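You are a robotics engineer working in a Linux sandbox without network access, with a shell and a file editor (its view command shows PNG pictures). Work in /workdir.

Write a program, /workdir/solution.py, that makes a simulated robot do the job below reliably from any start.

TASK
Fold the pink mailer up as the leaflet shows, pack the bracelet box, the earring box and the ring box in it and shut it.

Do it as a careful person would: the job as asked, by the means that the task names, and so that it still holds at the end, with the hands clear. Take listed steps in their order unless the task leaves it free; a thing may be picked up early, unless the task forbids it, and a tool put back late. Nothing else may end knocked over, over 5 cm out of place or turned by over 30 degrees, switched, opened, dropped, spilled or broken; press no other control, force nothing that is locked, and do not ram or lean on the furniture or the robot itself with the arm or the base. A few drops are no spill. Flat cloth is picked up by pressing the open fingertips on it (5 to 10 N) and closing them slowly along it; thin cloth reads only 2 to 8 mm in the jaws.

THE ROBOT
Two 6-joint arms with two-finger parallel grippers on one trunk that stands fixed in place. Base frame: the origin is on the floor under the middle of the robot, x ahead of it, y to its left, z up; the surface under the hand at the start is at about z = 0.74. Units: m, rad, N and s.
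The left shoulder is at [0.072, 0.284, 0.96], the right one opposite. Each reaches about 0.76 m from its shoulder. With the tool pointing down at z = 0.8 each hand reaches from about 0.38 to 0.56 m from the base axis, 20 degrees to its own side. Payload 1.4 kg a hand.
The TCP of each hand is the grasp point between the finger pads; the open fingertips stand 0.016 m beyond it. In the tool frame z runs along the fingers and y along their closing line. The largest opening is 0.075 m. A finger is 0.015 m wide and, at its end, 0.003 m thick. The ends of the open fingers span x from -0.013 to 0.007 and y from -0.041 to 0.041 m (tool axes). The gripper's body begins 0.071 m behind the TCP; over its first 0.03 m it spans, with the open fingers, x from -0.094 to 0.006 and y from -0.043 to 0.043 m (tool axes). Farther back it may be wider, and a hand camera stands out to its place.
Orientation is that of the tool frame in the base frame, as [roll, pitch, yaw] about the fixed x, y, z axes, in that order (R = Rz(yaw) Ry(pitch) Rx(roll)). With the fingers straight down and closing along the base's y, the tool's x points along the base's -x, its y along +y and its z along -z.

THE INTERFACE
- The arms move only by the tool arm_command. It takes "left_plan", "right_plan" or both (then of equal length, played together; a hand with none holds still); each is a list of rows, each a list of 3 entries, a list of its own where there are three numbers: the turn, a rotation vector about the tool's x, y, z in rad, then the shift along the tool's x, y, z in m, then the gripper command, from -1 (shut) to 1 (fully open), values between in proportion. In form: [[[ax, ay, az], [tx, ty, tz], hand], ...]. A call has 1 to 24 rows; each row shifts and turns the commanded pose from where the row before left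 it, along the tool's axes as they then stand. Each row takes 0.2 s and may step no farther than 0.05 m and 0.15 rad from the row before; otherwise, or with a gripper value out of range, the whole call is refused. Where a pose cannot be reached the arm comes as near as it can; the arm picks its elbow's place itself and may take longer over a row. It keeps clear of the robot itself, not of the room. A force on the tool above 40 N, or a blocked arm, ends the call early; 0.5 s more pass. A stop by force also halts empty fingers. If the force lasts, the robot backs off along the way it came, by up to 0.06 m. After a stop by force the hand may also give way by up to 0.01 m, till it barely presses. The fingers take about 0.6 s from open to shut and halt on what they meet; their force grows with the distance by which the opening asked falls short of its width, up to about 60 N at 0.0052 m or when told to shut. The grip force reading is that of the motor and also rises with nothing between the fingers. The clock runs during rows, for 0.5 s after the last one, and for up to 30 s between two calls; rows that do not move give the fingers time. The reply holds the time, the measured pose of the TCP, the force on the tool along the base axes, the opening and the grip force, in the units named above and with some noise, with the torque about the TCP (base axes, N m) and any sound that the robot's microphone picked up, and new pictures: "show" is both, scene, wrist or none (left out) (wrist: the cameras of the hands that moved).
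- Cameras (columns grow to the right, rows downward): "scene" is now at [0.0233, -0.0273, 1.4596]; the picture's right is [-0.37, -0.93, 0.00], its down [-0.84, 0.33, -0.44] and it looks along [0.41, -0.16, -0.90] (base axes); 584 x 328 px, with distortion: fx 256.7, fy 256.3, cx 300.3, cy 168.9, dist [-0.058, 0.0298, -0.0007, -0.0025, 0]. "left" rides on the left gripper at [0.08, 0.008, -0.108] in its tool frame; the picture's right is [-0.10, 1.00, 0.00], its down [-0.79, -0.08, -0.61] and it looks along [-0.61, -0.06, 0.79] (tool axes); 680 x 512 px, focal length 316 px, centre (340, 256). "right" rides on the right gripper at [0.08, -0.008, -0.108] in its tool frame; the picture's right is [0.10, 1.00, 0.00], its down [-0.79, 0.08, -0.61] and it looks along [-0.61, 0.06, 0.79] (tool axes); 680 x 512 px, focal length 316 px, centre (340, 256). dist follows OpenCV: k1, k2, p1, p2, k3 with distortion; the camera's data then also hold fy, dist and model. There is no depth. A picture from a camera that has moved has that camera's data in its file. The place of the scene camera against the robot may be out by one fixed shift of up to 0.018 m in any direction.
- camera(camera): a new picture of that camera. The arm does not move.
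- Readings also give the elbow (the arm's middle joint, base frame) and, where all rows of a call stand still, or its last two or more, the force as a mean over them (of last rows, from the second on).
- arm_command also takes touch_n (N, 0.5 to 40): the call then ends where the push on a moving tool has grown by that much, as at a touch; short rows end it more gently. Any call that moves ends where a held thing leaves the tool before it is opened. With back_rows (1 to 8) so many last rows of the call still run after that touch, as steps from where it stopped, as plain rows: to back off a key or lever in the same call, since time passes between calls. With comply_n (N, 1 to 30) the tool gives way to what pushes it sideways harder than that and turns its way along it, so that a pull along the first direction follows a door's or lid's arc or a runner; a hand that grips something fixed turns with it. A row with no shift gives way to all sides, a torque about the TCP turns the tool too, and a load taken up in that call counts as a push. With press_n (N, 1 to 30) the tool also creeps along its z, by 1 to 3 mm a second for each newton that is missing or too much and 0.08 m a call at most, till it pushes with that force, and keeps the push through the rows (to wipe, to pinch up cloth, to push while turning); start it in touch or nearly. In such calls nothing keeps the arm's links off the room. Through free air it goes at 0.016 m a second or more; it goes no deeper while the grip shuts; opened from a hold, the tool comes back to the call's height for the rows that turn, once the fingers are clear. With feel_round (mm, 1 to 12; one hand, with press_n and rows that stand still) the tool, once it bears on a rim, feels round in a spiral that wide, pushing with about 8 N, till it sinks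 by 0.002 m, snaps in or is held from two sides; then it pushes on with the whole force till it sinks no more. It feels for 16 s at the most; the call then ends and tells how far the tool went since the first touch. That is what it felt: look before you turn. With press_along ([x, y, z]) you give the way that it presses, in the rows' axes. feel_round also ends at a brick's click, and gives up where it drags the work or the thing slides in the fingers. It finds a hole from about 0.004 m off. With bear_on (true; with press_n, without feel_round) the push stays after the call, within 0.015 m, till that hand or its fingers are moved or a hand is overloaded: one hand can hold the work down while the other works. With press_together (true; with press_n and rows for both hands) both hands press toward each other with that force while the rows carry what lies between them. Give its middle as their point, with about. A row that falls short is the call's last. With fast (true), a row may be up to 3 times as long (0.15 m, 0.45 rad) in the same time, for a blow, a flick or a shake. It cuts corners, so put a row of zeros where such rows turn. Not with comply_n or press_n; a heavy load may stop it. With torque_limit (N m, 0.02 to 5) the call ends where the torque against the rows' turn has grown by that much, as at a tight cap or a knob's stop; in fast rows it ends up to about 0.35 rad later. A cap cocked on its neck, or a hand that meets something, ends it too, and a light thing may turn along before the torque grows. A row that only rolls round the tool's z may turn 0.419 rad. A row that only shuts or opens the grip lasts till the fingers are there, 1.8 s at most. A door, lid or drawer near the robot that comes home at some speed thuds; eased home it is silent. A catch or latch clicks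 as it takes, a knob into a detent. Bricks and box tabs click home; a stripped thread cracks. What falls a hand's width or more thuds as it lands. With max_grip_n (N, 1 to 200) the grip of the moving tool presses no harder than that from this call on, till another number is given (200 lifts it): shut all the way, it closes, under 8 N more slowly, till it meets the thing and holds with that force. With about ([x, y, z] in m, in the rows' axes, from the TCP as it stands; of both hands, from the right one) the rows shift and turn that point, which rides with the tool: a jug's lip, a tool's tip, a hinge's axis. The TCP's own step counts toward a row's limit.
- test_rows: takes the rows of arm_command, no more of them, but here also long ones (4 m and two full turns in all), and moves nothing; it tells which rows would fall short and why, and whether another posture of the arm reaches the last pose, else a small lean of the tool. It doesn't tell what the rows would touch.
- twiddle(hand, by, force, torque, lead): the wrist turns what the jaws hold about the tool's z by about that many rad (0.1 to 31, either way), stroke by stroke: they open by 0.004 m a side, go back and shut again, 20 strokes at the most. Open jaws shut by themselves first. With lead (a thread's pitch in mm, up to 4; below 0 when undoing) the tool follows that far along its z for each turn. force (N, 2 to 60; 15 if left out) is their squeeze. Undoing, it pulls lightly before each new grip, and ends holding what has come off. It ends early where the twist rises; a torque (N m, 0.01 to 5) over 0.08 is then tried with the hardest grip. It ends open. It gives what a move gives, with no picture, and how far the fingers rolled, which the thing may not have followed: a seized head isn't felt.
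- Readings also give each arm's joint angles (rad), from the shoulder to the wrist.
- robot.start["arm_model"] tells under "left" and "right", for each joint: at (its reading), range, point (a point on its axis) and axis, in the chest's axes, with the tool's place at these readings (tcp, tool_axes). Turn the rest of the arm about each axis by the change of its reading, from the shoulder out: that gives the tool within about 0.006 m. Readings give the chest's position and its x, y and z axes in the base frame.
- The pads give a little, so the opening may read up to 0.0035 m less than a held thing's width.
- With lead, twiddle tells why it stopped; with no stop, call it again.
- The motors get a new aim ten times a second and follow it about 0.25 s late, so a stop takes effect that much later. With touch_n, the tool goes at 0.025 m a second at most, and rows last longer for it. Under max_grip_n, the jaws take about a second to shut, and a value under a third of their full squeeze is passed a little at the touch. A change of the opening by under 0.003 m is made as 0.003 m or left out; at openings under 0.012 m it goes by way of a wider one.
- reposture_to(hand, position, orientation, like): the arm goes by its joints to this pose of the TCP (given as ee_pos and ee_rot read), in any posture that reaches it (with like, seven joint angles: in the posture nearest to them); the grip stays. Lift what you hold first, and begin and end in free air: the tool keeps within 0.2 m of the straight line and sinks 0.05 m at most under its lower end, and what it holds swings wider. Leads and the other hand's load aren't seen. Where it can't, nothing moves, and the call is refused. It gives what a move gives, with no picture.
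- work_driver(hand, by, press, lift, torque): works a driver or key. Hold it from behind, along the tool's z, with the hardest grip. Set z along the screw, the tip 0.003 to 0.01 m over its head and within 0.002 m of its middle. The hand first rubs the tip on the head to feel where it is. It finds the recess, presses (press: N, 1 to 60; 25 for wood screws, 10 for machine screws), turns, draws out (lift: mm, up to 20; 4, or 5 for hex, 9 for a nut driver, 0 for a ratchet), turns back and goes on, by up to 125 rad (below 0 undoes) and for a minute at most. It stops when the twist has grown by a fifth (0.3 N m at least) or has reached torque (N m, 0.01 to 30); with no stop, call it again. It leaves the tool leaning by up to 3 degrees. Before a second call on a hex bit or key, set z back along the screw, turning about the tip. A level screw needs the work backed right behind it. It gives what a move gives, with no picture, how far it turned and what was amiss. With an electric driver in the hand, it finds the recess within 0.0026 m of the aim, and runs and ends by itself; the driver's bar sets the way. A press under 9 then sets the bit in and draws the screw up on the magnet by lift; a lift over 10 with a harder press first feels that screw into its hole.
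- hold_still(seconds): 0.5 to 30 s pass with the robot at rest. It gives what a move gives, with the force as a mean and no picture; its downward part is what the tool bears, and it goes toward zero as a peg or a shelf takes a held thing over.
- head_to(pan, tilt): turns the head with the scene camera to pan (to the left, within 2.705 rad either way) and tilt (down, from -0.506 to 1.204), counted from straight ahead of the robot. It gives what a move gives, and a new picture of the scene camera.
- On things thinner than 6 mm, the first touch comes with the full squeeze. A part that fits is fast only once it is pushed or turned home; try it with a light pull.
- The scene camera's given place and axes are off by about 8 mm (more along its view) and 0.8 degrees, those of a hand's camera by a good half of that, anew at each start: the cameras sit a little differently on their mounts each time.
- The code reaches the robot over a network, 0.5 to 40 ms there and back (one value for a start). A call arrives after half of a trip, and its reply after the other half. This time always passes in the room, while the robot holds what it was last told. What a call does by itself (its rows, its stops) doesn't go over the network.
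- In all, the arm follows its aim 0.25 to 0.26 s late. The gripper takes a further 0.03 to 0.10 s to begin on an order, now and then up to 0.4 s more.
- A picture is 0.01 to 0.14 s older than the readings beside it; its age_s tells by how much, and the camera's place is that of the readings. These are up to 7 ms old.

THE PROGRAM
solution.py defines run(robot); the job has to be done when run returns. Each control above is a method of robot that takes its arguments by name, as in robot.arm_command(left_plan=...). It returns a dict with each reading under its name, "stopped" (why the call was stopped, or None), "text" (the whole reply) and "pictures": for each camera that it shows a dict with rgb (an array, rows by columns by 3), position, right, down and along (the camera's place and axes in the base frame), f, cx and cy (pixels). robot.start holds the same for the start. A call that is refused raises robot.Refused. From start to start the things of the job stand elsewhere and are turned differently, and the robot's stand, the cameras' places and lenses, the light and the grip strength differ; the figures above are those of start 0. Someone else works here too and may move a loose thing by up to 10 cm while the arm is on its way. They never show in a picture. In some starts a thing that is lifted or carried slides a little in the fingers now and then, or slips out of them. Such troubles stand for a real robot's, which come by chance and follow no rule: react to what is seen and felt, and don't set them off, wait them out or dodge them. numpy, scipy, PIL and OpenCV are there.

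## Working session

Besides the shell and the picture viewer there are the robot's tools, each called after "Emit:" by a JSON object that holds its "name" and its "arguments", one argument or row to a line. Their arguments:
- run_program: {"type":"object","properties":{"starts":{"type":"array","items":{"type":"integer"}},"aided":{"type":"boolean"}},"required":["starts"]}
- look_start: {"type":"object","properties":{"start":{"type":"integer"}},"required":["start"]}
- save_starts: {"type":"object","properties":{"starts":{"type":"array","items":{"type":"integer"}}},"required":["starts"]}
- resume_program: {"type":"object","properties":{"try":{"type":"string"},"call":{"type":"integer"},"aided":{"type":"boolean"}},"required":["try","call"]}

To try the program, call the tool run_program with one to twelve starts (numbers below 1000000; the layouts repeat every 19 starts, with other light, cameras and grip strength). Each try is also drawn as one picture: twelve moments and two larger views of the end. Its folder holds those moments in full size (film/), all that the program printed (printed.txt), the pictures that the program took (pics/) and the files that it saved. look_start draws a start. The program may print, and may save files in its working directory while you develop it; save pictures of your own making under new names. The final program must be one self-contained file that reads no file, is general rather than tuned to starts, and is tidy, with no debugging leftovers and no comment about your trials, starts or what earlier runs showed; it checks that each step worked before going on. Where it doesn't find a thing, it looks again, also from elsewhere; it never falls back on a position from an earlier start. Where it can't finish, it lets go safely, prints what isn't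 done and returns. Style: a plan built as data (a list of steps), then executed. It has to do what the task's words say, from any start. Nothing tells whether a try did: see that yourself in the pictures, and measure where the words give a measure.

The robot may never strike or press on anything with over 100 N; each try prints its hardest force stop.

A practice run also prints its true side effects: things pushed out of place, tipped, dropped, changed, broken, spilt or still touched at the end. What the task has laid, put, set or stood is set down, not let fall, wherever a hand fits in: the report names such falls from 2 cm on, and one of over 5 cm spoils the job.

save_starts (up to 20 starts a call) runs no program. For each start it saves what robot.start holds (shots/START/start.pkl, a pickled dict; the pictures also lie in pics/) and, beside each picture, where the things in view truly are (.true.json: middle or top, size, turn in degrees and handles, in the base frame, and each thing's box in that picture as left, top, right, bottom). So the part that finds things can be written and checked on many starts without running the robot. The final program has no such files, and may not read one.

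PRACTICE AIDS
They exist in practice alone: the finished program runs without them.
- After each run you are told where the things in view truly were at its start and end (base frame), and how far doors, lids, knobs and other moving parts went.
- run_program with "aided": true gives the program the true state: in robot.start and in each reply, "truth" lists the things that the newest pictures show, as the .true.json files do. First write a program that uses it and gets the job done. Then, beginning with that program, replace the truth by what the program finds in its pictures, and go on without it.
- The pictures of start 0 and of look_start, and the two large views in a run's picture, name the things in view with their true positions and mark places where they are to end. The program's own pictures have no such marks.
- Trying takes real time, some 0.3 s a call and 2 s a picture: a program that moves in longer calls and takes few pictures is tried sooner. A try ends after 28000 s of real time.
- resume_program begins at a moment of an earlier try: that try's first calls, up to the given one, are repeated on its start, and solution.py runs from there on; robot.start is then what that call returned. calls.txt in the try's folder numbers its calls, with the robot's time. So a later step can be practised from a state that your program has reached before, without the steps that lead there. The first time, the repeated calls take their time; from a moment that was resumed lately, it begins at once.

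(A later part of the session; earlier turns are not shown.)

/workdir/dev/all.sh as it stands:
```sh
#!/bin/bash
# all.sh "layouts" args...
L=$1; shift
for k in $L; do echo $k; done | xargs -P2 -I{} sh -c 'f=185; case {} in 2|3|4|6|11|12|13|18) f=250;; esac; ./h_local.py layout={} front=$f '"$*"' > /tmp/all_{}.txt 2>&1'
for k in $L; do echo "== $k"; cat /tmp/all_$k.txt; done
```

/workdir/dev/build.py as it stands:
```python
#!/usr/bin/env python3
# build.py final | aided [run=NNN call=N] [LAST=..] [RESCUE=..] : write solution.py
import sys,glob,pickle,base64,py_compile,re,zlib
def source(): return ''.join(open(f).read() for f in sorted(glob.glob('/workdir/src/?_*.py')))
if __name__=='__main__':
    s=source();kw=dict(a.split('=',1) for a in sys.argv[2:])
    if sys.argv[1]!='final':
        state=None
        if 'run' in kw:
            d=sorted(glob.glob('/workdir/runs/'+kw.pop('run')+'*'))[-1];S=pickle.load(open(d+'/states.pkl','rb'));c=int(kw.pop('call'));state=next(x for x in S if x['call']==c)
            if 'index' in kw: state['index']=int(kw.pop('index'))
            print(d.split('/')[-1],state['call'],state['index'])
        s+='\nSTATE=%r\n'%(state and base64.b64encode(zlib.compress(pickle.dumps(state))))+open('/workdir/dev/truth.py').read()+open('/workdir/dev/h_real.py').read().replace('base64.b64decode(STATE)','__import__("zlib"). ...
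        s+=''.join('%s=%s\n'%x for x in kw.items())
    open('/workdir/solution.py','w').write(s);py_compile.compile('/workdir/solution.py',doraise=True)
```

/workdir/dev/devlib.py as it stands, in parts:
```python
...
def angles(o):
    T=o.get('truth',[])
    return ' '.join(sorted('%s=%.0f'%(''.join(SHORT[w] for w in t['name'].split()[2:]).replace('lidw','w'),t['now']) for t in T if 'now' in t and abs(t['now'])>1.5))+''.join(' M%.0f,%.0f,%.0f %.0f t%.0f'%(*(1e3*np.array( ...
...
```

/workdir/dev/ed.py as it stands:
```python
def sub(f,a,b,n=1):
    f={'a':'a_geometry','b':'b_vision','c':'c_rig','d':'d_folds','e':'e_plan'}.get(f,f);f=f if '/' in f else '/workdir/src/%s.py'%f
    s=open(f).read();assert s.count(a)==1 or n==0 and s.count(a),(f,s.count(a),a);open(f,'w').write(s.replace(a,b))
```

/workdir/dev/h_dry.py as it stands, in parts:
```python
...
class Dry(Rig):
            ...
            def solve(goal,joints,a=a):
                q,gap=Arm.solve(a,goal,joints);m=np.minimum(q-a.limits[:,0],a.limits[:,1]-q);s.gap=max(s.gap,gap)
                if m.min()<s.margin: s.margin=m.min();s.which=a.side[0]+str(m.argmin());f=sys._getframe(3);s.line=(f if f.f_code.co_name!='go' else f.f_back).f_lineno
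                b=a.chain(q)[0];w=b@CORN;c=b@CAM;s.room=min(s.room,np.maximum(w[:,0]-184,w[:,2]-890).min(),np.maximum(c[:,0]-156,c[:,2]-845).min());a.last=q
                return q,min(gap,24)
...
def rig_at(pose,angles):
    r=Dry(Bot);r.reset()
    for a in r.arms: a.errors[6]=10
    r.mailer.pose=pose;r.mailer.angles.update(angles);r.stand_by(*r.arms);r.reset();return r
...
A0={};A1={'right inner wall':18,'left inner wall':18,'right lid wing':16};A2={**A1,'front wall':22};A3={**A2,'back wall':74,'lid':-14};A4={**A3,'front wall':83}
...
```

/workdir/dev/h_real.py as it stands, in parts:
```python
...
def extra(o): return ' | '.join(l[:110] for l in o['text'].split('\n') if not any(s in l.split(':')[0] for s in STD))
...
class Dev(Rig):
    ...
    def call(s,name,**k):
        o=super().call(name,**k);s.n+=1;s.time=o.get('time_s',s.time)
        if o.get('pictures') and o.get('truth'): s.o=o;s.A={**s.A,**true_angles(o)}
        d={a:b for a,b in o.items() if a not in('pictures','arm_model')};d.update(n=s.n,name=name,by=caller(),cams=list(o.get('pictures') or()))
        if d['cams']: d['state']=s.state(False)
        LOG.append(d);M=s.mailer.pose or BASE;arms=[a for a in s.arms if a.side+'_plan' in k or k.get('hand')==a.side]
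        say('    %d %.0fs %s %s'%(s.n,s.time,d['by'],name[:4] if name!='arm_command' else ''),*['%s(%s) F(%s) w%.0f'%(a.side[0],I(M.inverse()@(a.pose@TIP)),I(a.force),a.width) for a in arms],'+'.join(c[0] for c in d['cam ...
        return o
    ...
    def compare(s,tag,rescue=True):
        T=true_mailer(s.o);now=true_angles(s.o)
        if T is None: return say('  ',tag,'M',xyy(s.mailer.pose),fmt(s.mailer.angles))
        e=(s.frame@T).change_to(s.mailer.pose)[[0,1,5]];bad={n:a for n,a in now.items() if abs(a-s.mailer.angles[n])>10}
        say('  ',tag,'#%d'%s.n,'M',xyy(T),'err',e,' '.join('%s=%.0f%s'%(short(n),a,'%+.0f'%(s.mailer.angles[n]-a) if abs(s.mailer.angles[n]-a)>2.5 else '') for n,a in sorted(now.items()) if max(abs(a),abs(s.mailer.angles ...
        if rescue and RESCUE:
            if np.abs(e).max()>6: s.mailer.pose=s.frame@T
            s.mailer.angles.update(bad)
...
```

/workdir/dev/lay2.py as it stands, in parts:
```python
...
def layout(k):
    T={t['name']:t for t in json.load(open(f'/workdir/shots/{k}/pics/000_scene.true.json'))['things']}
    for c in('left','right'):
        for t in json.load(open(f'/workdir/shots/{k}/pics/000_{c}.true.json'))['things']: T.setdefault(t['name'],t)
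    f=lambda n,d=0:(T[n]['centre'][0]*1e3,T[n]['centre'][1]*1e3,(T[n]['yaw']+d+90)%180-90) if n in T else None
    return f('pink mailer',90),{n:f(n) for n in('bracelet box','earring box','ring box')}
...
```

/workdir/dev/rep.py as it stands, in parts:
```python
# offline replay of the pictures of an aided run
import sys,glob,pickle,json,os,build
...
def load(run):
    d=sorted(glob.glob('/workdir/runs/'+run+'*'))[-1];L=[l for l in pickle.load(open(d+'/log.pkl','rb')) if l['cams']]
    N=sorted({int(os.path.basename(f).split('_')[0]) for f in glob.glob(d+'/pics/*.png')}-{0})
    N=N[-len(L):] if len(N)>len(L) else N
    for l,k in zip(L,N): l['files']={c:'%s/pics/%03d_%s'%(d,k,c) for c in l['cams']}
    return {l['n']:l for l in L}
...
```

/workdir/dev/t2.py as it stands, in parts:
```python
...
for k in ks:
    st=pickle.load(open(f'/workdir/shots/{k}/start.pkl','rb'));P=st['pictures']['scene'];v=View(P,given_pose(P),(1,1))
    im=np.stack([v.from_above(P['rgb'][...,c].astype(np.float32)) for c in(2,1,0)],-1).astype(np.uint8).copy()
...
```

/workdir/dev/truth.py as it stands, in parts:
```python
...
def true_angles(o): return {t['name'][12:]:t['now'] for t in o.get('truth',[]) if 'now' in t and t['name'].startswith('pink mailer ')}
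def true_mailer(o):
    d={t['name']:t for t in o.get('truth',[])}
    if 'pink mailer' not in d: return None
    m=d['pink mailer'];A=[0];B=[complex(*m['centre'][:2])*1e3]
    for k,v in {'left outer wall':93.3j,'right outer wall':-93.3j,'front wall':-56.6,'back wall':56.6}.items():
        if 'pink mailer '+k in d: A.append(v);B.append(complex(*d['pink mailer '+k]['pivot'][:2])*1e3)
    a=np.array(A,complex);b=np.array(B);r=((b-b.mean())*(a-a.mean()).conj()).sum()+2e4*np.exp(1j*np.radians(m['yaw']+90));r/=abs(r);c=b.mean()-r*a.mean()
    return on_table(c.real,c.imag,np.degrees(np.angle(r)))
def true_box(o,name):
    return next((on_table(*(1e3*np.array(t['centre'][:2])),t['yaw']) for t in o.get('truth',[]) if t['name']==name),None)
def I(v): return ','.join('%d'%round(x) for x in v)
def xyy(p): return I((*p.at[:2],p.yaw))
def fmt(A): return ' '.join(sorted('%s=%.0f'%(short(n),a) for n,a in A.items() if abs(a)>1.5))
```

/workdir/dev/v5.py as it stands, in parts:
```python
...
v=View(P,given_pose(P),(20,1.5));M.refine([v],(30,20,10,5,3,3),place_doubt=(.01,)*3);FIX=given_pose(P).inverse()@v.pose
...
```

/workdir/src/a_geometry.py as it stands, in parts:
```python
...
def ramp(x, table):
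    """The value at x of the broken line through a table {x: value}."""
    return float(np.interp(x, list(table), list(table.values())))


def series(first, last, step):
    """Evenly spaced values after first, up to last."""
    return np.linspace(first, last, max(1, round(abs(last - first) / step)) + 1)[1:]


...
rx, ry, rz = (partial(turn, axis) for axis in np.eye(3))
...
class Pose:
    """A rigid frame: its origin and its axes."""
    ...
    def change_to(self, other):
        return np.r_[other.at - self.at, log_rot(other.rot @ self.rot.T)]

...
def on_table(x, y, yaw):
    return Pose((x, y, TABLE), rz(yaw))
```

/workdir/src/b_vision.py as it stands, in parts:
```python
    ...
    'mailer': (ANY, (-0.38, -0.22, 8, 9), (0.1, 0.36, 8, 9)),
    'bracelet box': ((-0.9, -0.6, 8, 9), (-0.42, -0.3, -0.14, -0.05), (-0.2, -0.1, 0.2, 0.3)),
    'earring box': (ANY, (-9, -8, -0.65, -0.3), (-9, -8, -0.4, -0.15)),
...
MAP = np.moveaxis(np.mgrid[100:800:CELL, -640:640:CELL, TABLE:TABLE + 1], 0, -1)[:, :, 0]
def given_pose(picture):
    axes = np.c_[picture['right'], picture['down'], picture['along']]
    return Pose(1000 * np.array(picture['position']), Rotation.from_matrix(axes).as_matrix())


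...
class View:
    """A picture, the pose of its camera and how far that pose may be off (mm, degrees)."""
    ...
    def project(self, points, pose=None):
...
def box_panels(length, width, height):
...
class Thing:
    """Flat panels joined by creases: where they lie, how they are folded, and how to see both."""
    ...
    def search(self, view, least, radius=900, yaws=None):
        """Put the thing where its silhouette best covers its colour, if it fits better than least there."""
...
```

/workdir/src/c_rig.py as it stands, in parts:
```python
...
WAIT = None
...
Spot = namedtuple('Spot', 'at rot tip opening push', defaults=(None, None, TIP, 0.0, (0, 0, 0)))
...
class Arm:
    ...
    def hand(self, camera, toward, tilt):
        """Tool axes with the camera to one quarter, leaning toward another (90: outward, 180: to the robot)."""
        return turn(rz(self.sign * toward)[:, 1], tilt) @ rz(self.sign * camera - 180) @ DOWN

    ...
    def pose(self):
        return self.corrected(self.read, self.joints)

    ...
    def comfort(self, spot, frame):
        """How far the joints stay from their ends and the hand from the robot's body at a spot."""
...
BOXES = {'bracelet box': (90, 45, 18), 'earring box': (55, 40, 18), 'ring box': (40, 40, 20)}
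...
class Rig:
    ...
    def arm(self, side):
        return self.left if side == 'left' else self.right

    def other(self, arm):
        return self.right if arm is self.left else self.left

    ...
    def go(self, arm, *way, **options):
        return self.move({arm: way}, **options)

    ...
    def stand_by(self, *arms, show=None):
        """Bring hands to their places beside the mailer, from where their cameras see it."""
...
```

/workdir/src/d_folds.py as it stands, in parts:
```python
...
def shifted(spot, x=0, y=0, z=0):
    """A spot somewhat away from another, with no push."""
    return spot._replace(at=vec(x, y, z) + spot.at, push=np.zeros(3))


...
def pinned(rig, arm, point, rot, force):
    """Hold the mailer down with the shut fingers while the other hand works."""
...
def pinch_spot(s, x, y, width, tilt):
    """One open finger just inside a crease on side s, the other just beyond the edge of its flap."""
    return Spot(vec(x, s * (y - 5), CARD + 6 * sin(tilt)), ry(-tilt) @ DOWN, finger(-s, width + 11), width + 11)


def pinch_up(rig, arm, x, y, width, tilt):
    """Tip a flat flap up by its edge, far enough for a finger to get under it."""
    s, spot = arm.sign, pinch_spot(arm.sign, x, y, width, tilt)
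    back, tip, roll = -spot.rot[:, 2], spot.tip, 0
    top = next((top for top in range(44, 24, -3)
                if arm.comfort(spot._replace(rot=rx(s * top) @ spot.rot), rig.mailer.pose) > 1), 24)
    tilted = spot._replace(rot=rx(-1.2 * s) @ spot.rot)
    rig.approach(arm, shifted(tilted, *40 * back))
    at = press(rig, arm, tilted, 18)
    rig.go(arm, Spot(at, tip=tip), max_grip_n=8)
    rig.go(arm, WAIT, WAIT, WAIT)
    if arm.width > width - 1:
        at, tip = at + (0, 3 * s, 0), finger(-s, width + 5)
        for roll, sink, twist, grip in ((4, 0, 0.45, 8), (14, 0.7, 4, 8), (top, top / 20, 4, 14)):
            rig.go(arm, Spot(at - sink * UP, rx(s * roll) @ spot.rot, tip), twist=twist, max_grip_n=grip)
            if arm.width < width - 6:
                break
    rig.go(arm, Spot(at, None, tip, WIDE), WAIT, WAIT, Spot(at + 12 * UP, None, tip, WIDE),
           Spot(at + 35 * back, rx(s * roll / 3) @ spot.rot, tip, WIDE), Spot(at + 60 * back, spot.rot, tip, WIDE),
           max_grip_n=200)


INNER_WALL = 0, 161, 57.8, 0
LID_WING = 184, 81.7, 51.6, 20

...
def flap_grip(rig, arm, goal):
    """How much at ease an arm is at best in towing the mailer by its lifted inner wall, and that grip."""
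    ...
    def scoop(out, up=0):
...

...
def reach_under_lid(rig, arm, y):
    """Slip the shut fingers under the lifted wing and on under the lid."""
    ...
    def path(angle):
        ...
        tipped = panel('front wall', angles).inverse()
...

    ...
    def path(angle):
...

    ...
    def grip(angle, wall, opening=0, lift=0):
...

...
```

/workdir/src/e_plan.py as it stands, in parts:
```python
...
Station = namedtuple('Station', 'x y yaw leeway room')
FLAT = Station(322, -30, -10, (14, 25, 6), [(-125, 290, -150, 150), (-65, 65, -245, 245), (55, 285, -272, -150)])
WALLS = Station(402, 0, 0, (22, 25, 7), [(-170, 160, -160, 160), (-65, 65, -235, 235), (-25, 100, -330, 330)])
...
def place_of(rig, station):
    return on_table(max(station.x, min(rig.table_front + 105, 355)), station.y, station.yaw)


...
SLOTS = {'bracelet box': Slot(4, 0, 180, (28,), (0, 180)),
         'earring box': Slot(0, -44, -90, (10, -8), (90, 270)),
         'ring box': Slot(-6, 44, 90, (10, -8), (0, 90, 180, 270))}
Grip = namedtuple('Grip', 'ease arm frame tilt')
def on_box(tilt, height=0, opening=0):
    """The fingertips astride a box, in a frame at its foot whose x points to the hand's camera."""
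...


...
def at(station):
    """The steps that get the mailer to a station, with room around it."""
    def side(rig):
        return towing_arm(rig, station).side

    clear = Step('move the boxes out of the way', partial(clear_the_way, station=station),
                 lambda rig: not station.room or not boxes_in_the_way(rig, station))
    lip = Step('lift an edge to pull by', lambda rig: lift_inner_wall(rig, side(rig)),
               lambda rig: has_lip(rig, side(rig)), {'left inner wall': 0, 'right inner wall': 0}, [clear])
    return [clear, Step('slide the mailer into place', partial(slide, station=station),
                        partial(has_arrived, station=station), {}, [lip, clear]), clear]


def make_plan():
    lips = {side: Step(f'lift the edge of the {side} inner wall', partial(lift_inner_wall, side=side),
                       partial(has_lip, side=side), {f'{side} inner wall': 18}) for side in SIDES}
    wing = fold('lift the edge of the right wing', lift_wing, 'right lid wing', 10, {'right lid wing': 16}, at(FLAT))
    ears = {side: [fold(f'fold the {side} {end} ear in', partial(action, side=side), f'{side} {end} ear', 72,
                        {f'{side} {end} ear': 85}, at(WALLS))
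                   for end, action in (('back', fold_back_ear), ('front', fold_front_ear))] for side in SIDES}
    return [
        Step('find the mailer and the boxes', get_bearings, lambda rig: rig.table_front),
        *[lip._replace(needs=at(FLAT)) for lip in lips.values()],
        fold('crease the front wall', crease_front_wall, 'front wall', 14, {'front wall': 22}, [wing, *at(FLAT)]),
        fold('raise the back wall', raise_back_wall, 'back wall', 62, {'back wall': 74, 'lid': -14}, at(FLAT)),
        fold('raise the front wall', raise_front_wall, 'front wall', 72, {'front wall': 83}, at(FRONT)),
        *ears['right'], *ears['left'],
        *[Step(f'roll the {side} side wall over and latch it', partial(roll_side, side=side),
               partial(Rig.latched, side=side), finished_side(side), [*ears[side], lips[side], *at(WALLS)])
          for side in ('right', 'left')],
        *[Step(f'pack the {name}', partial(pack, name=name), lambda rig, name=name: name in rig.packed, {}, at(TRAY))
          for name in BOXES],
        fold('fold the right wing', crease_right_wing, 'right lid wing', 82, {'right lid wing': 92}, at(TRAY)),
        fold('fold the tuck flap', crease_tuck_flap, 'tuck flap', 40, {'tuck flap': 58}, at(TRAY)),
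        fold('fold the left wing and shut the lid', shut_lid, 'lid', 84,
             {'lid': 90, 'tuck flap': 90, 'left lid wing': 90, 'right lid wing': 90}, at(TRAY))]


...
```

View /tmp/a.png

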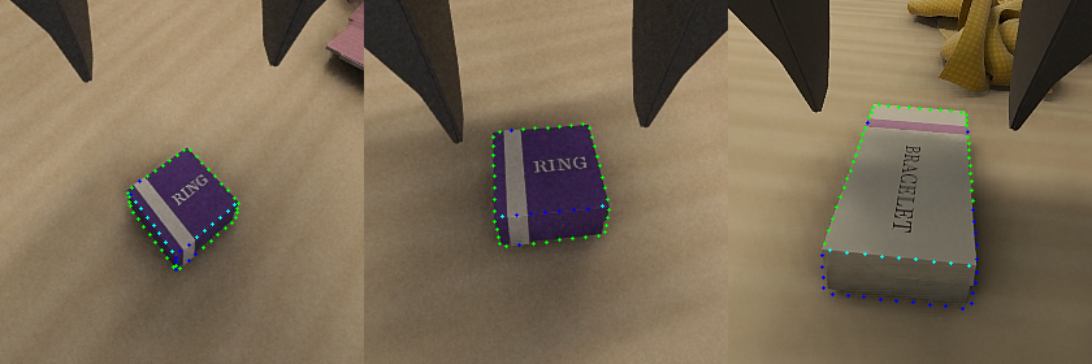

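```bash
cd /workdir/dev; cat > t8.py <<'EOF'
from rep import *
def fit(b,v):
    lo,hi=0,1
    for _ in range(5):
        m=(lo+hi)/2;p=b.pose;ok=b.search(v,m);b.pose=p;lo,hi=(m,hi) if ok else (lo,m)
    return lo
b=Thing('bracelet box',box_panels(90,45,18),18,0,-90.)
for k in range(19):
    st=pickle.load(open(f'/workdir/shots/{k}/start.pkl','rb'));P=st['pictures']['scene'];v=View(P,given_pose(P),(1,1));T=true_box({'truth':json.load(open(f'/workdir/shots/{k}/pics/000_scene.true.json'))['things']},b.name)
    b.pose=None;f=fit(b,v);b.search(v,0);e=T and I(T.change_to(b.pose)[:2])
    if T: cv2.circle(v.likeness[b.name],tuple(v.project(T.at).astype(int)),24,0,-1)
    b.pose=None;g=fit(b,v);b.search(v,0);print(k,'%.2f'%f,e,'false %.2f'%g,I(b.pose.at[:2]),end=' | ')
EOF
time python3 t8.py
```

```text
0 0.19 -3,10 false 0.16 508,52 | 1 0.47 -4,-8 false 0.16 502,142 | 2 0.19 4,4 false 0.09 220,300 | 3 0.28 9,-8 false 0.16 532,152 | 4 0.16 12,468 false 0.16 520,120 | 5 0.59 12,11 false 0.06 638,-50 | 6 0.50 16,2 false 0.12 515,625 | 7 0.50 12,-1 false 0.06 128,592 | 8 0.47 -1,-10 false 0.19 505,145 | 9 0.41 -10,-20 false 0.12 375,-630 | 10 0.19 53,536 false 0.19 525,108 | 11 0.31 6,-2 false 0.12 215,-305 | 12 0.62 -8,9 false 0.09 205,288 | 13 0.56 1,-21 false 0.12 542,-628 | 14 0.50 2,2 false 0.12 502,15 | 15 0.28 8,-8 false 0.06 342,638 | 16 0.59 6,4 false 0.16 520,50 | 17 0.56 0,-12 false 0.19 578,-175 | 18 0.19 -290,322 false 0.19 222,-138 | 
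real	1m46.589s
user	1m44.396s
sys	0m1.274s
```

```bash
cd /workdir/dev; python3 - <<'EOF'
from ed import sub
sub('d','''    rig.go(arm, scoop(12, 50), scoop(12))
    rig.go(arm, scoop(-7), grip._replace(opening=30), step=8)
    rig.go(arm, grip, WAIT, max_grip_n=40)
''','''    with pinned(rig, holder, (0, -s * 45), holder.hand(90, 95, 27), 8):
        rig.go(arm, scoop(12, 50), scoop(12))
        rig.go(arm, scoop(-7), grip._replace(opening=30), step=8)
        rig.go(arm, grip, WAIT, max_grip_n=40)
    rig.stand_by(holder)
''')
sub('d',"s, (_, grip) = arm.sign, flap_grip(rig, arm, goal)","s, holder, (_, grip) = arm.sign, rig.other(arm), flap_grip(rig, arm, goal)")
sub('d',"s * (edge + out), 7 + up)","s * (edge + out), 6 + up)")
sub('d',"Spot((182, s * 145, 5)), Spot((182, s * 112, 5))","Spot((182, s * 145, 4)), Spot((182, s * 112, 4))")
sub('d',"pinned(rig, holder, (-92, 40)","pinned(rig, holder, (-76, 40)")
sub('e',"inner wall'] >= 11","inner wall'] >= 13")
sub('e',"'right lid wing', 10, {","'right lid wing', 14, {")
sub('e',"62, {'back wall': 74, 'lid': -14}, at(FLAT)),","62,\n             {'back wall': 78, 'lid': -16, 'left back ear': -6, 'right back ear': -6}, at(FLAT)),")
sub('c',"'outer wall': 89, 'wall top': 84, 'inner wall': 95.5}","'outer wall': 89.5, 'wall top': 80, 'inner wall': 99.5}")
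sub('e',"    places = MAP[::6, ::6][room[::6, ::6] > np.hypot(*BOXES[box.name][:2]) / 2 + 12]\n","    free = (room > np.hypot(*BOXES[box.name][:2]) / 2 + 12) & (MAP[..., 0] < 520)\n    places = MAP[::6, ::6][free[::6, ::6]]\n")
sub('e',"if max(arm.comfort(on_box(tilt), goal) for tilt in SLOTS[box.name].tilts) > 12:","if max(ease_at(arm, tilt, goal) for tilt in SLOTS[box.name].tilts) > 12:")
sub('e',"def best_grip(",'''def ease_at(arm, tilt, frame):
    return min(arm.comfort(on_box(tilt, height), frame) for height in (0, 100))


def best_grip(''')
sub('e',"Grip(min(arm.comfort(on_box(tilt), place) for place in (frame, goal)), arm, frame, tilt)","Grip(min(ease_at(arm, tilt, frame), ease_at(arm, tilt, goal)), arm, frame, tilt)")
sub('e',"quarters[0] == 0], 110","quarters[0] == 0], 100")
sub('e',"else 110","else 100")
EOF
./all.sh "0 5 14 16 18 2 15 10" first=1 last=3 2>&1 | grep -v "^end" | sed 's/[LR][mp][01]~box[012] *//g; s/move the boxes out of the way/clear/; s/lift an edge to pull by/lip/;s/lift the edge of the//' | cut -c1-130
```

```text
== 0
   3  19s clear: M290,-159,-19  378,-450,19 254,-432,-87 296,276,0
  23  18s lip: M290,-159,-19 Li=7
  43  18s lip: M290,-160,-19 Li=19
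  63  22s slide the mailer into place: M319,-34,-11 Li=19
  87  16s  right inner wall: M320,-33,-11 Li=18 Ri=8
 105  16s  right inner wall: M319,-31,-10 Li=18 Ri=27
 122  20s  right wing: M320,-31,-10 Li=18 Ri=27 Rw=14
 145  20s  right wing: M321,-31,-9 Li=18 Ri=27 Rw=33
 167  25s crease the front wall: M327,-28,-5 Li=18 Ri=27 Rw=42 f=5
 196  25s crease the front wall: M335,-22,-1 Li=18 Ri=27 Rw=43 f=13
 226  21s slide the mailer into place: M324,-33,-9 Li=19 Ri=27 Rw=44 f=14
 248  25s crease the front wall: M326,-35,-8 Li=15 Ri=27 Rw=44 f=23 Lcam~liw
== 5
   3  21s clear: M308,-196,16  381,-471,53 257,-435,-73 297,275,180
  25  18s lip: M309,-199,16 Li=3
  46  18s lip: M310,-202,16 Li=7
  66  18s lip: M310,-203,16 Li=15
  87  24s slide the mailer into place: M321,-38,-10 Li=15 Lcam~KEEP
 113  16s  right inner wall: M322,-36,-10 Li=15 Ri=9
 130  16s  right inner wall: M321,-35,-10 Li=15 Ri=27
 148  20s  right wing: M322,-35,-9 Li=15 Ri=27 Rw=14
 170  20s  right wing: M323,-34,-8 Li=15 Ri=27 Rw=33
 193  25s crease the front wall: M329,-31,-4 Li=15 Ri=27 Rw=42 f=5
 222  25s crease the front wall: M338,-23,2 Li=11 Ri=21 Rw=55 f=20 Lcam~liw Rcam~riw
== 14
   3  20s clear: M262,-155,6  371,-434,63 283,-439,-79 326,290,0
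  24  17s lip: M262,-157,6 Li=4 Lcam~KEEP
  43  17s lip: M263,-159,6 Li=14 Lcam~KEEP
  63  22s slide the mailer into place: M320,-34,-11 Li=18 Lcam~KEEP
  87  16s  right inner wall: M320,-33,-11 Li=17 Ri=9
 105  16s  right inner wall: M320,-32,-10 Li=17 Ri=27
 123  20s  right wing: M321,-32,-10 Li=17 Ri=27 Rw=13
 145  20s  right wing: M321,-31,-9 Li=17 Ri=27 Rw=30
 168  25s crease the front wall: M328,-28,-5 Li=17 Ri=27 Rw=42 f=5
 197  25s crease the front wall: M336,-22,0 Li=17 Ri=27 Rw=43 f=15
== 16
   3  21s clear: M258,-134,14  372,-459,-59 288,-442,-82 297,275,180
  25  16s lip: M258,-135,14 
  43  16s lip: M258,-135,15 Ri=14
  61  24s slide the mailer into place: M322,-27,-10 Ri=19 Lbody~KEEP
  87  18s  left inner wall: M322,-27,-10 Li=7 Ri=19
 107  18s  left inner wall: M321,-27,-10 Li=26 Ri=19
 127  20s  right wing: M322,-27,-10 Li=26 Ri=19 Rw=13
 149  20s  right wing: M323,-27,-9 Li=26 Ri=19 Rw=28
 172  25s crease the front wall: M330,-23,-5 Li=26 Ri=19 Rw=43 f=6
 201  25s crease the front wall: M338,-16,1 Li=20 Ri=14 Rw=55 f=20 Lcam~liw Rcam~riw
== 18
   3  19s clear: M380,-184,-33  513,-459,5 368,-421,-77 327,290,0
  23  16s lip: M381,-183,-33 Ri=7
  42  16s lip: M380,-183,-32 Ri=27
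  60  25s slide the mailer into place: M358,-31,-11 Ri=27 Rcam~KEEP
  88  19s  left inner wall: M358,-29,-12 Li=6 Ri=27
 108  19s  left inner wall: M357,-30,-12 Li=25 Ri=27
 129  18s  right wing: M358,-30,-12 Li=25 Ri=26 Rw=13
 151  18s  right wing: M359,-30,-11 Li=25 Ri=26 Rw=28
 172  25s crease the front wall: M367,-26,-6 Li=19 Ri=21 Rw=30 f=23 Lcam~liw Rcam~riw
== 2
   3  38s clear: M464,28,27  492,-416,0 311,-340,90 468,364,75
  42  17s lip: M465,27,27 Li=9
  62  17s lip: M466,25,27 Li=23
  81  25s slide the mailer into place: M369,-33,-6 Li=24
 108  18s  right inner wall: M369,-32,-6 Li=23 Ri=9
 128  18s  right inner wall: M368,-31,-5 Li=23 Ri=27
 147  18s  right wing: M369,-32,-5 Li=23 Ri=27 Rw=12
 168  21s slide the mailer into place: M358,-31,-9 Li=24 Ri=27 Rw=13
 191  18s  right wing: M359,-31,-8 Li=23 Ri=27 Rw=26
 212  25s crease the front wall: M365,-28,-5 Li=18 Ri=27 Rw=30 f=23 Lcam~liw
== 15
   3  37s clear: M319,62,16  445,-416,0 266,-340,90 396,394,89
  41  19s lip: M319,61,16 Ri=6
  62  19s lip: M318,61,17 Ri=26
  83  23s slide the mailer into place: M318,-29,-9 Ri=26
 108  18s  left inner wall: M318,-29,-9 Li=7 Ri=25
 128  18s  left inner wall: M318,-29,-10 Li=25 Ri=25
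 147  20s  right wing: M319,-29,-9 Li=25 Ri=25 Rw=13
 170  20s  right wing: M319,-28,-8 Li=25 Ri=25 Rw=31
 192  25s crease the front wall: M326,-25,-4 Li=24 Ri=25 Rw=42 f=6
 222  25s crease the front wall: M335,-17,2 Li=19 Ri=20 Rw=54 f=20 Lcam~liw Rcam~riw
== 10
   3  17s clear: M395,-130,22  472,-428,-79 329,-388,87 326,290,90
  21  18s lip: M396,-132,22 Li=6
  41  18s lip: M397,-134,22 Li=17
  61  23s slide the mailer into place: M328,-37,-8 Li=17
  87  16s  right inner wall: M328,-36,-8 Li=16 Ri=7
 104  17s  right inner wall: M328,-36,-8 Li=16 Ri=27
 123  19s  right wing: M329,-36,-7 Li=16 Ri=26 Rw=15
 145  25s crease the front wall: M333,-36,-5 Li=12 Ri=26 Rw=19 f=23 Lcam~liw
```

```bash
cd /workdir/dev; cat f3; ./h_local.py first=3 last=3 state="'lips'" verbose=1 mailer="(320,-31,-10)" rest="{'right lid wing':32}" layout=15 put="{'bracelet box':(445,-416,0),'earring box':(266,-380,90)}" 2>&1 | cut -c1-190 | head -16
```

```text
#!/bin/bash
sed -E 's/[LR](be|fe|i|o|t)=[0-9]* //g; s/ [bf]=[0-9]*//g; s/[lr][bf]e~[lr][oi]w:[0-9]* *//g; s/base~[lr][bf]e:[0-9]* *//g; s/[lr][bf]e~[lr]wt:[0-9]* *//g' | ./flt ${1:-260}
    stand_by l(-9,215,151) F(-3,0,1) w-0 r(-9,-215,150) F(4,0,-1) w-0 Li=18 Ri=18 Rw=32 
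    pinned l(-78,44,6) F(-1,2,9) w-0 Li=18 Ri=18 Rw=32 Lm0~fw:4 Lp0~fw:6
    bear l(-78,43,6) F(-2,5,19) w-0 Li=18 Ri=18 Rw=32 Lm0~fw:7 Lp0~fw:9
    reach_under_lid r(182,-111,4) F(4,-1,-2) w-0 Li=18 Ri=18 Rw=32 Lm0~fw:8 Lp0~fw:9
    reach_under_lid r(186,-81,35) F(5,-5,-3) w-0 Li=18 Ri=18 Rw=82 b=2 lid=2 Lm0~fw:8 Lp0~fw:9 Rp0~rlw:3 Rp1~rlw:0
    crease_front_wall r(61,-66,207) F(4,-2,-2) w-0 Li=18 Ri=18 Rw=49 f=4 Lm0~fw:10 Lp0~fw:9 Rp0~rlw:3
    crease_front_wall r(177,-75,38) F(-4,1,3) w-0 Li=18 Ri=18 Rw=36 b=-2 Lm0~fw:10 Lp0~fw:7 Rm1~rlw:2
    crease_front_wall r(182,-151,21) F(-4,3,2) w-0 Li=18 Ri=18 Rw=39 f=4 Lm0~fw:10 Lp0~fw:7 Rm0~rlw:2 Rm1~rlw:1
    pinned l(-80,64,90) F(1,-2,-2) w-0 Li=18 Ri=18 Rw=39 f=10 Lm0~fw:9 Lp0~fw:6
   3  25s crease the front wall: M328,-27,-5 Li=18 Ri=18 Rw=39 f=10
    stand_by l(-10,214,150) F(-5,0,0) w-0 r(-10,-215,149) F(2,-2,-2) w-0 Li=18 Ri=18 Rw=39 f=10 
    pinned l(-78,42,6) F(0,1,5) w-0 Li=18 Ri=18 Rw=39 f=7 Lm0~fw:3 Lp0~fw:3
    bear l(-77,41,6) F(-2,4,19) w-0 Li=18 Ri=18 Rw=39 f=7 Lm0~fw:7 Lp0~fw:8
    reach_under_lid r(181,-111,4) F(5,-1,-2) w-0 Li=18 Ri=18 Rw=39 f=7 Lm0~fw:8 Lp0~fw:8
    reach_under_lid r(179,-76,35) F(5,-3,-3) w-0 Li=18 Ri=18 Rw=42 f=10 Lm0~fw:5 Lp0~fw:5 Rp0~lid:1 Rp0~rlw:2
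    crease_front_wall r(64,-66,206) F(5,-3,-2) w-0 Li=15 Ri=18 Rw=42 b=7 f=58 lid=4 Lcam~liw:0 Lm0~fw:10 Lp0~fw:10 Rp0~lid:1 Rp1~lid:2 Rp1~rlw:1
```

```bash
cd /workdir/dev; python3 - <<'EOF'
from ed import sub
sub('d','''    s = arm.sign
    rig.go(arm, Spot((182, s * 160, 70), arm.hand(180, 90, 54)), Spot((182, s * 145, 4)), Spot((182, s * 112, 4)),
           step=20)
    rig.go(arm, Spot((181, s * 110, 22), arm.hand(180, 90, 68)), Spot((180, s * 100, 34), arm.hand(180, 90, 80)),
           Spot((179, s * y, 36)), step=8)
''','''    s, depth = arm.sign, ramp(rig.mailer.angles[f'{arm.side} lid wing'], {15: 112, 22: 104, 35: 95})
    rig.go(arm, Spot((182, s * 160, 70), arm.hand(180, 90, 54)), Spot((182, s * 145, 4)), Spot((182, s * depth, 4)),
           step=20)
    rig.go(arm, Spot((181, s * (depth - 2), 22), arm.hand(180, 90, 68)),
           Spot((180, s * (depth + 88) / 2, 34), arm.hand(180, 90, 80)), Spot((179, s * y, 36)), step=8)
''')
sub('d',"def pinch_up(rig, arm, x, y, width, tilt):","def pinch_up(rig, arm, flap, x, y, width, tilt):")
sub('d',"range(44, 24, -3)","range(min(44, 50 - int(rig.mailer.angles[flap])), 24, -3)")
sub('d',"pinch_up(rig, rig.arm(side), *INNER_WALL)","pinch_up(rig, rig.arm(side), f'{side} inner wall', *INNER_WALL)")
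sub('d',"pinch_up(rig, rig.right, *LID_WING)","pinch_up(rig, rig.right, 'right lid wing', *LID_WING)")
EOF
for mu in .6 1; do for w in 14 21 27 34; do echo "$mu $w"; done; done | xargs -P2 -L1 sh -c 'echo "mu $0 w $1" $(./h_local.py first=3 last=4 state="\"lips\"" muf=$0 mailer="(320,-31,-10)" rest="{\"right lid wing\":$1}" layout=15 put="{\"bracelet box\":(445,-416,0),\"earring box\":(266,-380,90)}" 2>&1 | sed "s/[LR]i=[0-9]* //g; s/ the [a-z ]*//; s/^ *[0-9]* *[0-9]*s//" | grep -v "^end" | tr "\n" "|")'
```

```text
mu .6 w 21 crease: M324,-30,-8 Rw=21 f=23 Lcam~liw| raise: M330,-29,-4 Rw=50 f=23| raise: M334,-30,-2 Rw=55 f=24| slide: M324,-33,-9 Rw=54 f=24| raise: M328,-33,-7 Rw=56 f=24| raise: M331,-34,-4 Rw=59 f=24|STOPPED could not raise|
mu .6 w 14 lift: M321,-31,-9 Rw=30| crease: M325,-30,-7 Rw=30 f=23 Lcam~liw| raise: M330,-30,-4 Rw=54 f=23| slide: M324,-33,-9 Rw=53 f=24| raise: M328,-33,-6 Rw=57 f=24| raise: M332,-34,-4 Rw=59 f=24| raise: M335,-34,-3 Rw=62 f=24|STOPPED could not raise|
mu .6 w 27 crease: M324,-31,-8 Rw=27 f=23 Lcam~liw| raise: M328,-31,-5 Rw=53 f=23| raise: M332,-31,-3 Rw=55 f=24| slide: M325,-33,-9 Rw=55 f=24| raise: M329,-33,-7 Rw=57 f=24| raise: M332,-34,-4 Rw=59 f=24|STOPPED could not raise|
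mu .6 w 34 crease: M325,-30,-8 Rw=34 f=23 Lcam~liw| raise: M330,-29,-4 Rw=50 f=24| slide: M324,-33,-9 Rw=50 f=24| raise: M328,-33,-6 Rw=54 f=24| raise: M332,-33,-4 Rw=56 f=24| slide: M324,-33,-9 Rw=55 f=24| raise: M328,-33,-6 Rw=57 f=25|STOPPED could not raise|
mu 1 w 14 lift: M320,-30,-9 Rw=28| crease: M326,-15,-2 Rw=28 f=21 Lcam~liw Rcam~riw| slide: M321,-25,-10 Rw=28 f=22| raise: M325,-22,-6 Rw=52 f=22| raise: M327,-19,-3 Rw=57 f=22| slide: M322,-33,-9 Rw=57 f=23| raise: M324,-31,-7 Rw=59 f=23| raise: M325,-29,-4 Rw=61 f=23|STOPPED could not raise|
mu 1 w 21 crease: M325,-17,-4 Rw=21 f=22 Lcam~liw Rcam~riw| slide: M323,-33,-9 Rw=21 f=23| raise: M324,-31,-7 Rw=53 f=23| raise: M325,-28,-5 Rw=55 f=23| raise: M326,-25,-2 Rw=57 f=24| slide: M322,-33,-9 Rw=57 f=24| raise: M324,-31,-7 Rw=59 f=24|STOPPED could not raise|
mu 1 w 27 crease: M326,-16,-3 Rw=27 f=21 Lcam~liw Rcam~riw| slide: M322,-33,-9 Rw=27 f=22| raise: M324,-31,-7 Rw=52 f=22| raise: M326,-28,-4 Rw=55 f=22| raise: M327,-26,-2 Rw=57 f=23| slide: M322,-33,-9 Rw=57 f=23| raise: M324,-30,-7 Rw=59 f=23|STOPPED could not raise|
mu 1 w 34 crease: M326,-16,-3 Rw=34 f=21 Lcam~liw Rcam~riw| slide: M322,-33,-9 Rw=34 f=22| raise: M325,-30,-6 Rw=50 b=3 f=22| raise: M327,-27,-3 Rw=53 b=3 f=22| slide: M322,-33,-9 Rw=53 b=3 f=23| raise: M323,-31,-6 Rw=54 b=3 f=23| raise: M325,-28,-4 Rw=55 b=3 f=23|STOPPED could not raise|
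```

```bash
cd /workdir/dev; python3 - <<'EOF'
from ed import sub
sub('d','''def reach_under_lid(rig, arm, y):
    """Slip the shut fingers under the lifted wing and on under the lid."""''','''def reach_under_wing(rig, arm):
    """Slip the shut fingers under the lifted wing and raise the lid by it; gives their distance from the middle."""''')
sub('d',"arm.hand(180, 90, 80)), Spot((179, s * y, 36)), step=8)\n","arm.hand(180, 90, 80)), step=8)\n    return (depth + 88) / 2\n")
sub('d',"        reach_under_lid(rig, arm, 75)\n","        reach_under_wing(rig, arm)\n        rig.go(arm, Spot((179, -75, 36)), step=8)\n")
sub('d','''    def path(angle):
        lever = ramp(angle, {20: 125, 60: 75, 130: 64})
''','''    def path(angle, y=62):
        lever = ramp(angle, {20: 125, 60: 75, 130: 64}) if y == 62 else 125
''')
sub('d',"(56.6 + lever, -62), rot","(56.6 + lever, -y), rot")
sub('d',"            reach_under_lid(rig, arm, 62)\n","""            y = reach_under_wing(rig, arm)
            rig.go(arm, *[path(angle, y) for angle in series(18, 50, 8)], WAIT, step=10)
            rig.go(arm, shifted(path(34, y)), Spot((178, -y, 36)), Spot((178, -62, 36)), step=15)
""")
EOF
cat > /tmp/j.sh <<'EOF'
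for mu in .6 1; do for w in 15 21 27 34; do echo "$mu $w"; done; done | xargs -P2 -L1 sh -c 'echo "mu $0 w $1" $(./h_local.py first=3 last=4 state="\"lips\"" muf=$0 mailer="(320,-31,-10)" rest="{\"right lid wing\":$1}" layout=15 put="{\"bracelet box\":(445,-416,0),\"earring box\":(266,-380,90)}" 2>&1 | sed "s/[LR]i=[0-9]* //g; s/ the [a-z ]*//; s/^ *[0-9]* *[0-9]*s//" | grep -v "^end" | tr "\n" "|" | cut -c1-260)'
EOF
sh /tmp/j.sh
```

```text
mu .6 w 15 crease: M325,-30,-7 Rw=15 f=23 Lcam~liw| raise: M327,-31,-7 Rw=12 b=77 f=24 Lwrist2~tf|
mu .6 w 21 crease: M324,-30,-8 Rw=21 f=23 Lcam~liw| raise: M327,-31,-7 Rw=16 b=78 f=24 Lwrist2~tf|
mu .6 w 34 crease: M325,-30,-8 Rw=34 f=23 Lcam~liw| raise: M326,-32,-8 Rw=34 b=78 f=24 Lwrist2~tf|
mu .6 w 27 crease: M324,-31,-8 Rw=27 f=23 Lcam~liw| raise: M326,-32,-8 Rw=27 b=78 f=24 Lwrist2~tf|
mu 1 w 15 crease: M324,-19,-5 Rw=15 f=22 Lcam~liw Rcam~riw| raise: M323,-16,-4 Rw=14 b=77 f=24 Lwrist2~tf|
mu 1 w 21 crease: M325,-17,-4 Rw=21 f=22 Lcam~liw Rcam~riw| slide: M322,-33,-9 Rw=21 f=23| raise: M322,-31,-9 Rw=16 b=78 f=24 Lwrist2~tf|
mu 1 w 27 crease: M326,-16,-3 Rw=27 f=21 Lcam~liw Rcam~riw| slide: M322,-33,-9 Rw=27 f=22| raise: M321,-31,-9 Rw=26 b=78 f=22 Lwrist2~tf|
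mu 1 w 34 crease: M326,-16,-3 Rw=34 f=21 Lcam~liw Rcam~riw| slide: M322,-33,-9 Rw=34 f=22| raise: M322,-31,-9 Rw=33 b=78 f=22 Lwrist2~tf|
```

```bash
cd /workdir/dev; python3 - <<'EOF'
from ed import sub
sub('d',"        reach_under_wing(rig, arm)\n        rig.go(arm, Spot((179, -75, 36)), step=8)\n","        y = reach_under_wing(rig, arm)\n")
sub('d',"(180, -ramp(angle, {9: 75, 30: 65}))","(180, -y)")
sub('d',"series(9, 58, 4)), step=15)","series(9, 60, 4)), step=15)")
sub('d',"series(58, 9, 6)), step=25)","series(60, 9, 6)), step=25)")
sub('d','''    def path(angle, y=62):
        lever = ramp(angle, {20: 125, 60: 75, 130: 64}) if y == 62 else 125
''','''    def path(angle, y=62, lever=None):
        lever = lever or ramp(angle, {20: 125, 60: 75, 130: 64})
''')
sub('d',"path(angle, y) for angle in series(18, 50, 8)]","path(angle, y, 125) for angle in series(18, 50, 8)]")
sub('d',"shifted(path(34, y))","shifted(path(34, y, 125))")
EOF
sh /tmp/j.sh; python3 h_dry.py -1 "[(x,y,w) for x in(306,372) for y in(-58,0) for w in(-17,-2)]" "back crease wing lipL lipR"
```

```text
mu .6 w 21 crease: M323,-32,-9 Rw=21 f=23 Lcam~liw| raise: M326,-33,-8 Rw=16 b=78 f=23 Lwrist2~tf|
mu .6 w 15 crease: M323,-32,-9 Rw=15 f=23 Lcam~liw| raise: M325,-33,-8 Rw=12 b=78 f=24 Lwrist2~tf|
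mu .6 w 27 crease: M323,-31,-8 Rw=27 f=22 Lcam~liw| raise: M325,-33,-8 Rw=27 b=78 f=23 Lwrist2~tf|
mu .6 w 34 crease: M324,-31,-8 Rw=34 f=22 Lcam~liw| raise: M326,-32,-8 Rw=34 b=78 f=23 Lwrist2~tf|
mu 1 w 21 crease: M320,-24,-8 Rw=21 f=23 Lcam~liw| raise: M319,-21,-7 Rw=16 b=78 f=24 Lwrist2~tf|
mu 1 w 15 crease: M320,-24,-8 Rw=15 f=23 Lcam~liw| raise: M320,-21,-7 Rw=14 b=78 f=24 Lwrist2~tf|
mu 1 w 27 crease: M319,-24,-8 Rw=27 f=23 Lcam~liw| raise: M319,-22,-8 Rw=26 b=78 f=24 Lwrist2~tf|
mu 1 w 34 crease: M319,-25,-9 Rw=34 f=23 Lcam~liw| raise: M318,-23,-8 Rw=33 b=78 f=24 Lwrist2~tf|
                        back        crease          wing          lipL          lipR
   306,-58,-17       8r4 -13 @997       8r4  -1 @997      18r3  67 @918      15l3  50 @918      24r3  -3 @918
    306,-58,-2       8r4  -5 @864       9r4  -9 @997      25r3  92 @918       9l3  26 @918      29r3  21 @918
     306,0,-17       5r3 -13 @864      13r4  -1 @997       1r3  67 @918      28l3  50 @918      16r3  -3 @918
      306,0,-2       9r4  -5 @997       9r4  -9 @997       2r3  92 @918      21l3  26 @918      19r3  21 @918
   372,-58,-17       9r4  54 @997       9r4  65 @997       7r3  99 @918       8l3  99 @918      18r3  34 @918
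    372,-58,-2 g131   0r2  49 @1032  g5   0r2  58 @1017 g51   0r2  99 @918       1l3  92 @918      24r3  84 @918
     372,0,-17      14r4  54 @997      14r4  65 @997       7r3  99 @918      23l3  99 @918       8r3  33 @918
      372,0,-2       8r4  50 @997       8r4  58 @997 g39   0r2  99 @918      14l3  93 @918      13r3  84 @918
```

```bash
cd /workdir/dev; python3 h_dry.py -1 "[(364,y,w) for y in(-55,-5) for w in(-17,-8,-5)]" "back crease wing lipL lipR"; sed -n '/^def pinch_up/,/^INNER/p' ../src/d_folds.py | tail -8
```

```text
                        back        crease          wing          lipL          lipR
   364,-55,-17       9r4  46 @997       9r4  57 @997       1r3  98 @918      10l3  99 @918      18r3  30 @918
    364,-55,-8       8r4  43 @997       8r4  52 @1016      12r3  99 @918       5l3  93 @918      21r3  54 @918
    364,-55,-5       8r4  42 @997       8r4  51 @997 g60   0r3  99 @918       4l3  89 @918      23r3  65 @918
    364,-5,-17      13r4  46 @997      13r4  57 @997       5r3  98 @918      23l3  99 @918      10r3  31 @918
     364,-5,-8      10r4  43 @997      10r4  52 @997 g55   0r2  99 @918      17l3  93 @918      13r3  54 @918
     364,-5,-5       9r4  42 @997       9r4  51 @997 g49   0r2  99 @918      16l3  89 @918      14r3  65 @918
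            if arm.width < width - 6:
                break
    rig.go(arm, Spot(at, None, tip, WIDE), WAIT, WAIT, Spot(at + 12 * UP, None, tip, WIDE),
           Spot(at + 35 * back, rx(s * roll / 3) @ spot.rot, tip, WIDE), Spot(at + 60 * back, spot.rot, tip, WIDE),
           max_grip_n=200)


INNER_WALL = 0, 161, 57.8, 0
```

```bash
cd /workdir/dev; cat > t5.py <<'EOF'
from h_dry import *
for P in((364,-5,-8),(364,-55,-5),(350,-30,-11)):
  r=rig_at(on_table(*P),A0);arm=r.right;s=-1
  for tilt in(20,30):
    sp=pinch_spot(s,182,81.7,51.6,tilt);out=[]
    for top in(0,26,35,44):
        x=sp._replace(rot=rx(s*top)@sp.rot);M=r.mailer.pose;rot=M.rot@x.rot;q,g=arm.solve(Pose(M@x.at-rot@x.tip,rot),arm.joints);out.append('%d[%s]'%(arm.comfort(x,M),I(q[1:4])))
    print(P,tilt,*out)
EOF
python3 t5.py
```

```text
(364, -5, -8) 20 59[51,81,29] 26[68,47,62] 1[86,14,84] -15[83,22,83]
(364, -5, -8) 30 73[45,95,12] 47[58,70,41] 34[66,56,53] 16[78,34,72]
(364, -55, -5) 20 61[49,84,26] 38[61,61,50] 26[69,48,62] 3[87,16,84]
(364, -55, -5) 30 74[43,99,8] 52[52,81,29] 44[58,72,38] 36[65,61,49]
(350, -30, -11) 20 64[45,92,24] 34[59,65,53] 20[68,49,68] -2[84,22,88]
(350, -30, -11) 30 69[40,105,7] 50[51,82,35] 41[58,71,47] 26[67,57,61]
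```

```bash
cd /workdir/dev; python3 - <<'EOF'
from ed import sub
sub('d',"LID_WING = 184, 81.7, 51.6, 20","LID_WING = 183, 81.7, 51.6, 26")
sub('d',"rig.mailer.pose) > 1), 24)","rig.mailer.pose) > 6), 24)")
sub('e',"min(rig.table_front + 105, 355)","min(rig.table_front + 105, 350)")
sub('e',"FLAT = Station(322, -30, -10, (14, 25, 6)","FLAT = Station(322, -30, -11, (15, 25, 6.5)")
sub('/workdir/dev/h_real.py',"'OFF'*bool(","'| '+fmt({n:a for n,a in s.mailer.angles.items() if n not in now and n in s.loose}),'OFF'*bool(")
sub('/workdir/dev/h_real.py',"'+'.join(c[0] for c in d['cams']),extra(o))","'+'.join(c[0] for c in d['cams']),extra(o),'::',(lambda T:xyy(T) if T else '')(true_mailer(o)),fmt({n:a for n,a in true_angles(o).items() if abs(a-s.mailer.angles[n])>4}))")
EOF
python3 h_dry.py -1 "[(365,y,w) for y in(-55,-5) for w in(-17,-5)]" "wing"; ./h_local.py layout=1 first=1 2>&1 | sed 's/[LR][mp][01]~box[012] *//g' | cut -c1-150; ./build.py aided
```

```text
                        wing
   365,-55,-17      18r3  95 @918
    365,-55,-5      27r3  99 @918
    365,-5,-17      13r3  95 @918
     365,-5,-5 g66   0r2  99 @918
   3  37s move the boxes out of the way: M341,-65,-21  416,-415,180 311,-370,90 391,274,-70
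  41  18s lift an edge to pull by: M341,-63,-22 Li=7
  62  18s lift an edge to pull by: M340,-62,-22 Li=26
  82  21s slide the mailer into place: M321,-31,-11 Li=26
 105  16s lift the edge of the right inner wall: M321,-29,-11 Li=26 Ri=7
 123  16s lift the edge of the right inner wall: M321,-29,-11 Li=26 Ri=26
 140  20s lift the edge of the right wing: M322,-29,-10 Li=26 Ri=25 Rw=10
 163  19s lift the edge of the right wing: M323,-28,-9 Li=26 Ri=25 Rw=24
 185  25s crease the front wall: M326,-28,-8 Li=20 Ri=25 Rw=31 f=22 Lcam~liw
 214  35s raise the back wall: M328,-30,-8 Li=20 Ri=25 Rw=31 b=78 f=23 Lwrist2~tf
 254  19s move the boxes out of the way: M328,-30,-8 Li=21 Ri=25 Rw=31 b=78 f=23 416,-415,180 311,-370,90 325,289,0
 274  21s slide the mailer into place: M403,-2,-1 Li=26 Ri=25 Rw=31 b=74 f=23
 298  27s raise the front wall: M417,-8,5 Li=26 Ri=25 Rw=31 b=67 f=83 Lwrist2~tf
 329  29s fold the right back ear in: M420,-8,7 Li=26 Rbe=87 Ri=25 Rw=31 b=70 f=83
 362  30s fold the right front ear in: M423,-9,7 Li=26 Rbe=87 Rfe=87 Ri=25 Rw=31 b=70 f=84
 396  21s slide the mailer into place: M402,-2,1 Li=26 Rbe=87 Rfe=87 Ri=25 Rw=31 b=69 f=83
 419  30s fold the left back ear in: M406,-2,-1 Lbe=89 Li=26 Rbe=87 Rfe=87 Ri=25 Rw=31 b=71 f=83
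 452  30s fold the left front ear in: M409,1,-2 Lbe=89 Lfe=87 Li=26 Rbe=87 Rfe=87 Ri=25 Rw=31 b=68 f=84
 486  46s roll the right side wall over and latch it: M406,-1,-2 Lbe=84 Lfe=87 Li=26 Rbe=89 Rfe=89 Ri=96 Ro=90 Rt=84 Rw=31 b=81 f=83
 536  34s roll the left side wall over and latch it: M407,0,-1 Lbe=89 Lfe=89 Li=96 Lo=90 Lt=84 Rw=31 b=81 f=83
 574   6s slide the mailer into place: M371,-22,0 Rw=31 b=81 f=83
 582  20s pack the bracelet box: M371,-22,0 Rw=31 b=81 f=83 4,1,-180 -60,-348,90 -47,311,0
 605  20s pack the earring box: M371,-22,0 Rw=31 b=81 f=82 4,1,-180 -1,-47,180 -46,311,-1
 629  20s pack the ring box: M372,-22,0 Rw=31 b=81 f=82 Lwrist2~tf 4,1,-180 -1,-47,180 -6,46,0
 653  27s fold the right wing: M365,-22,0 Rw=96 b=81 f=82 lid=2
 684  17s fold the tuck flap: M360,-24,0 Rw=96 b=81 f=82 lid=2 tuck=61
 706  71s fold the left wing and shut the lid: M357,-24,2 Lw=88 Rw=96 b=91 f=81 lid=89 tuck=89
end 782s real 190s
```

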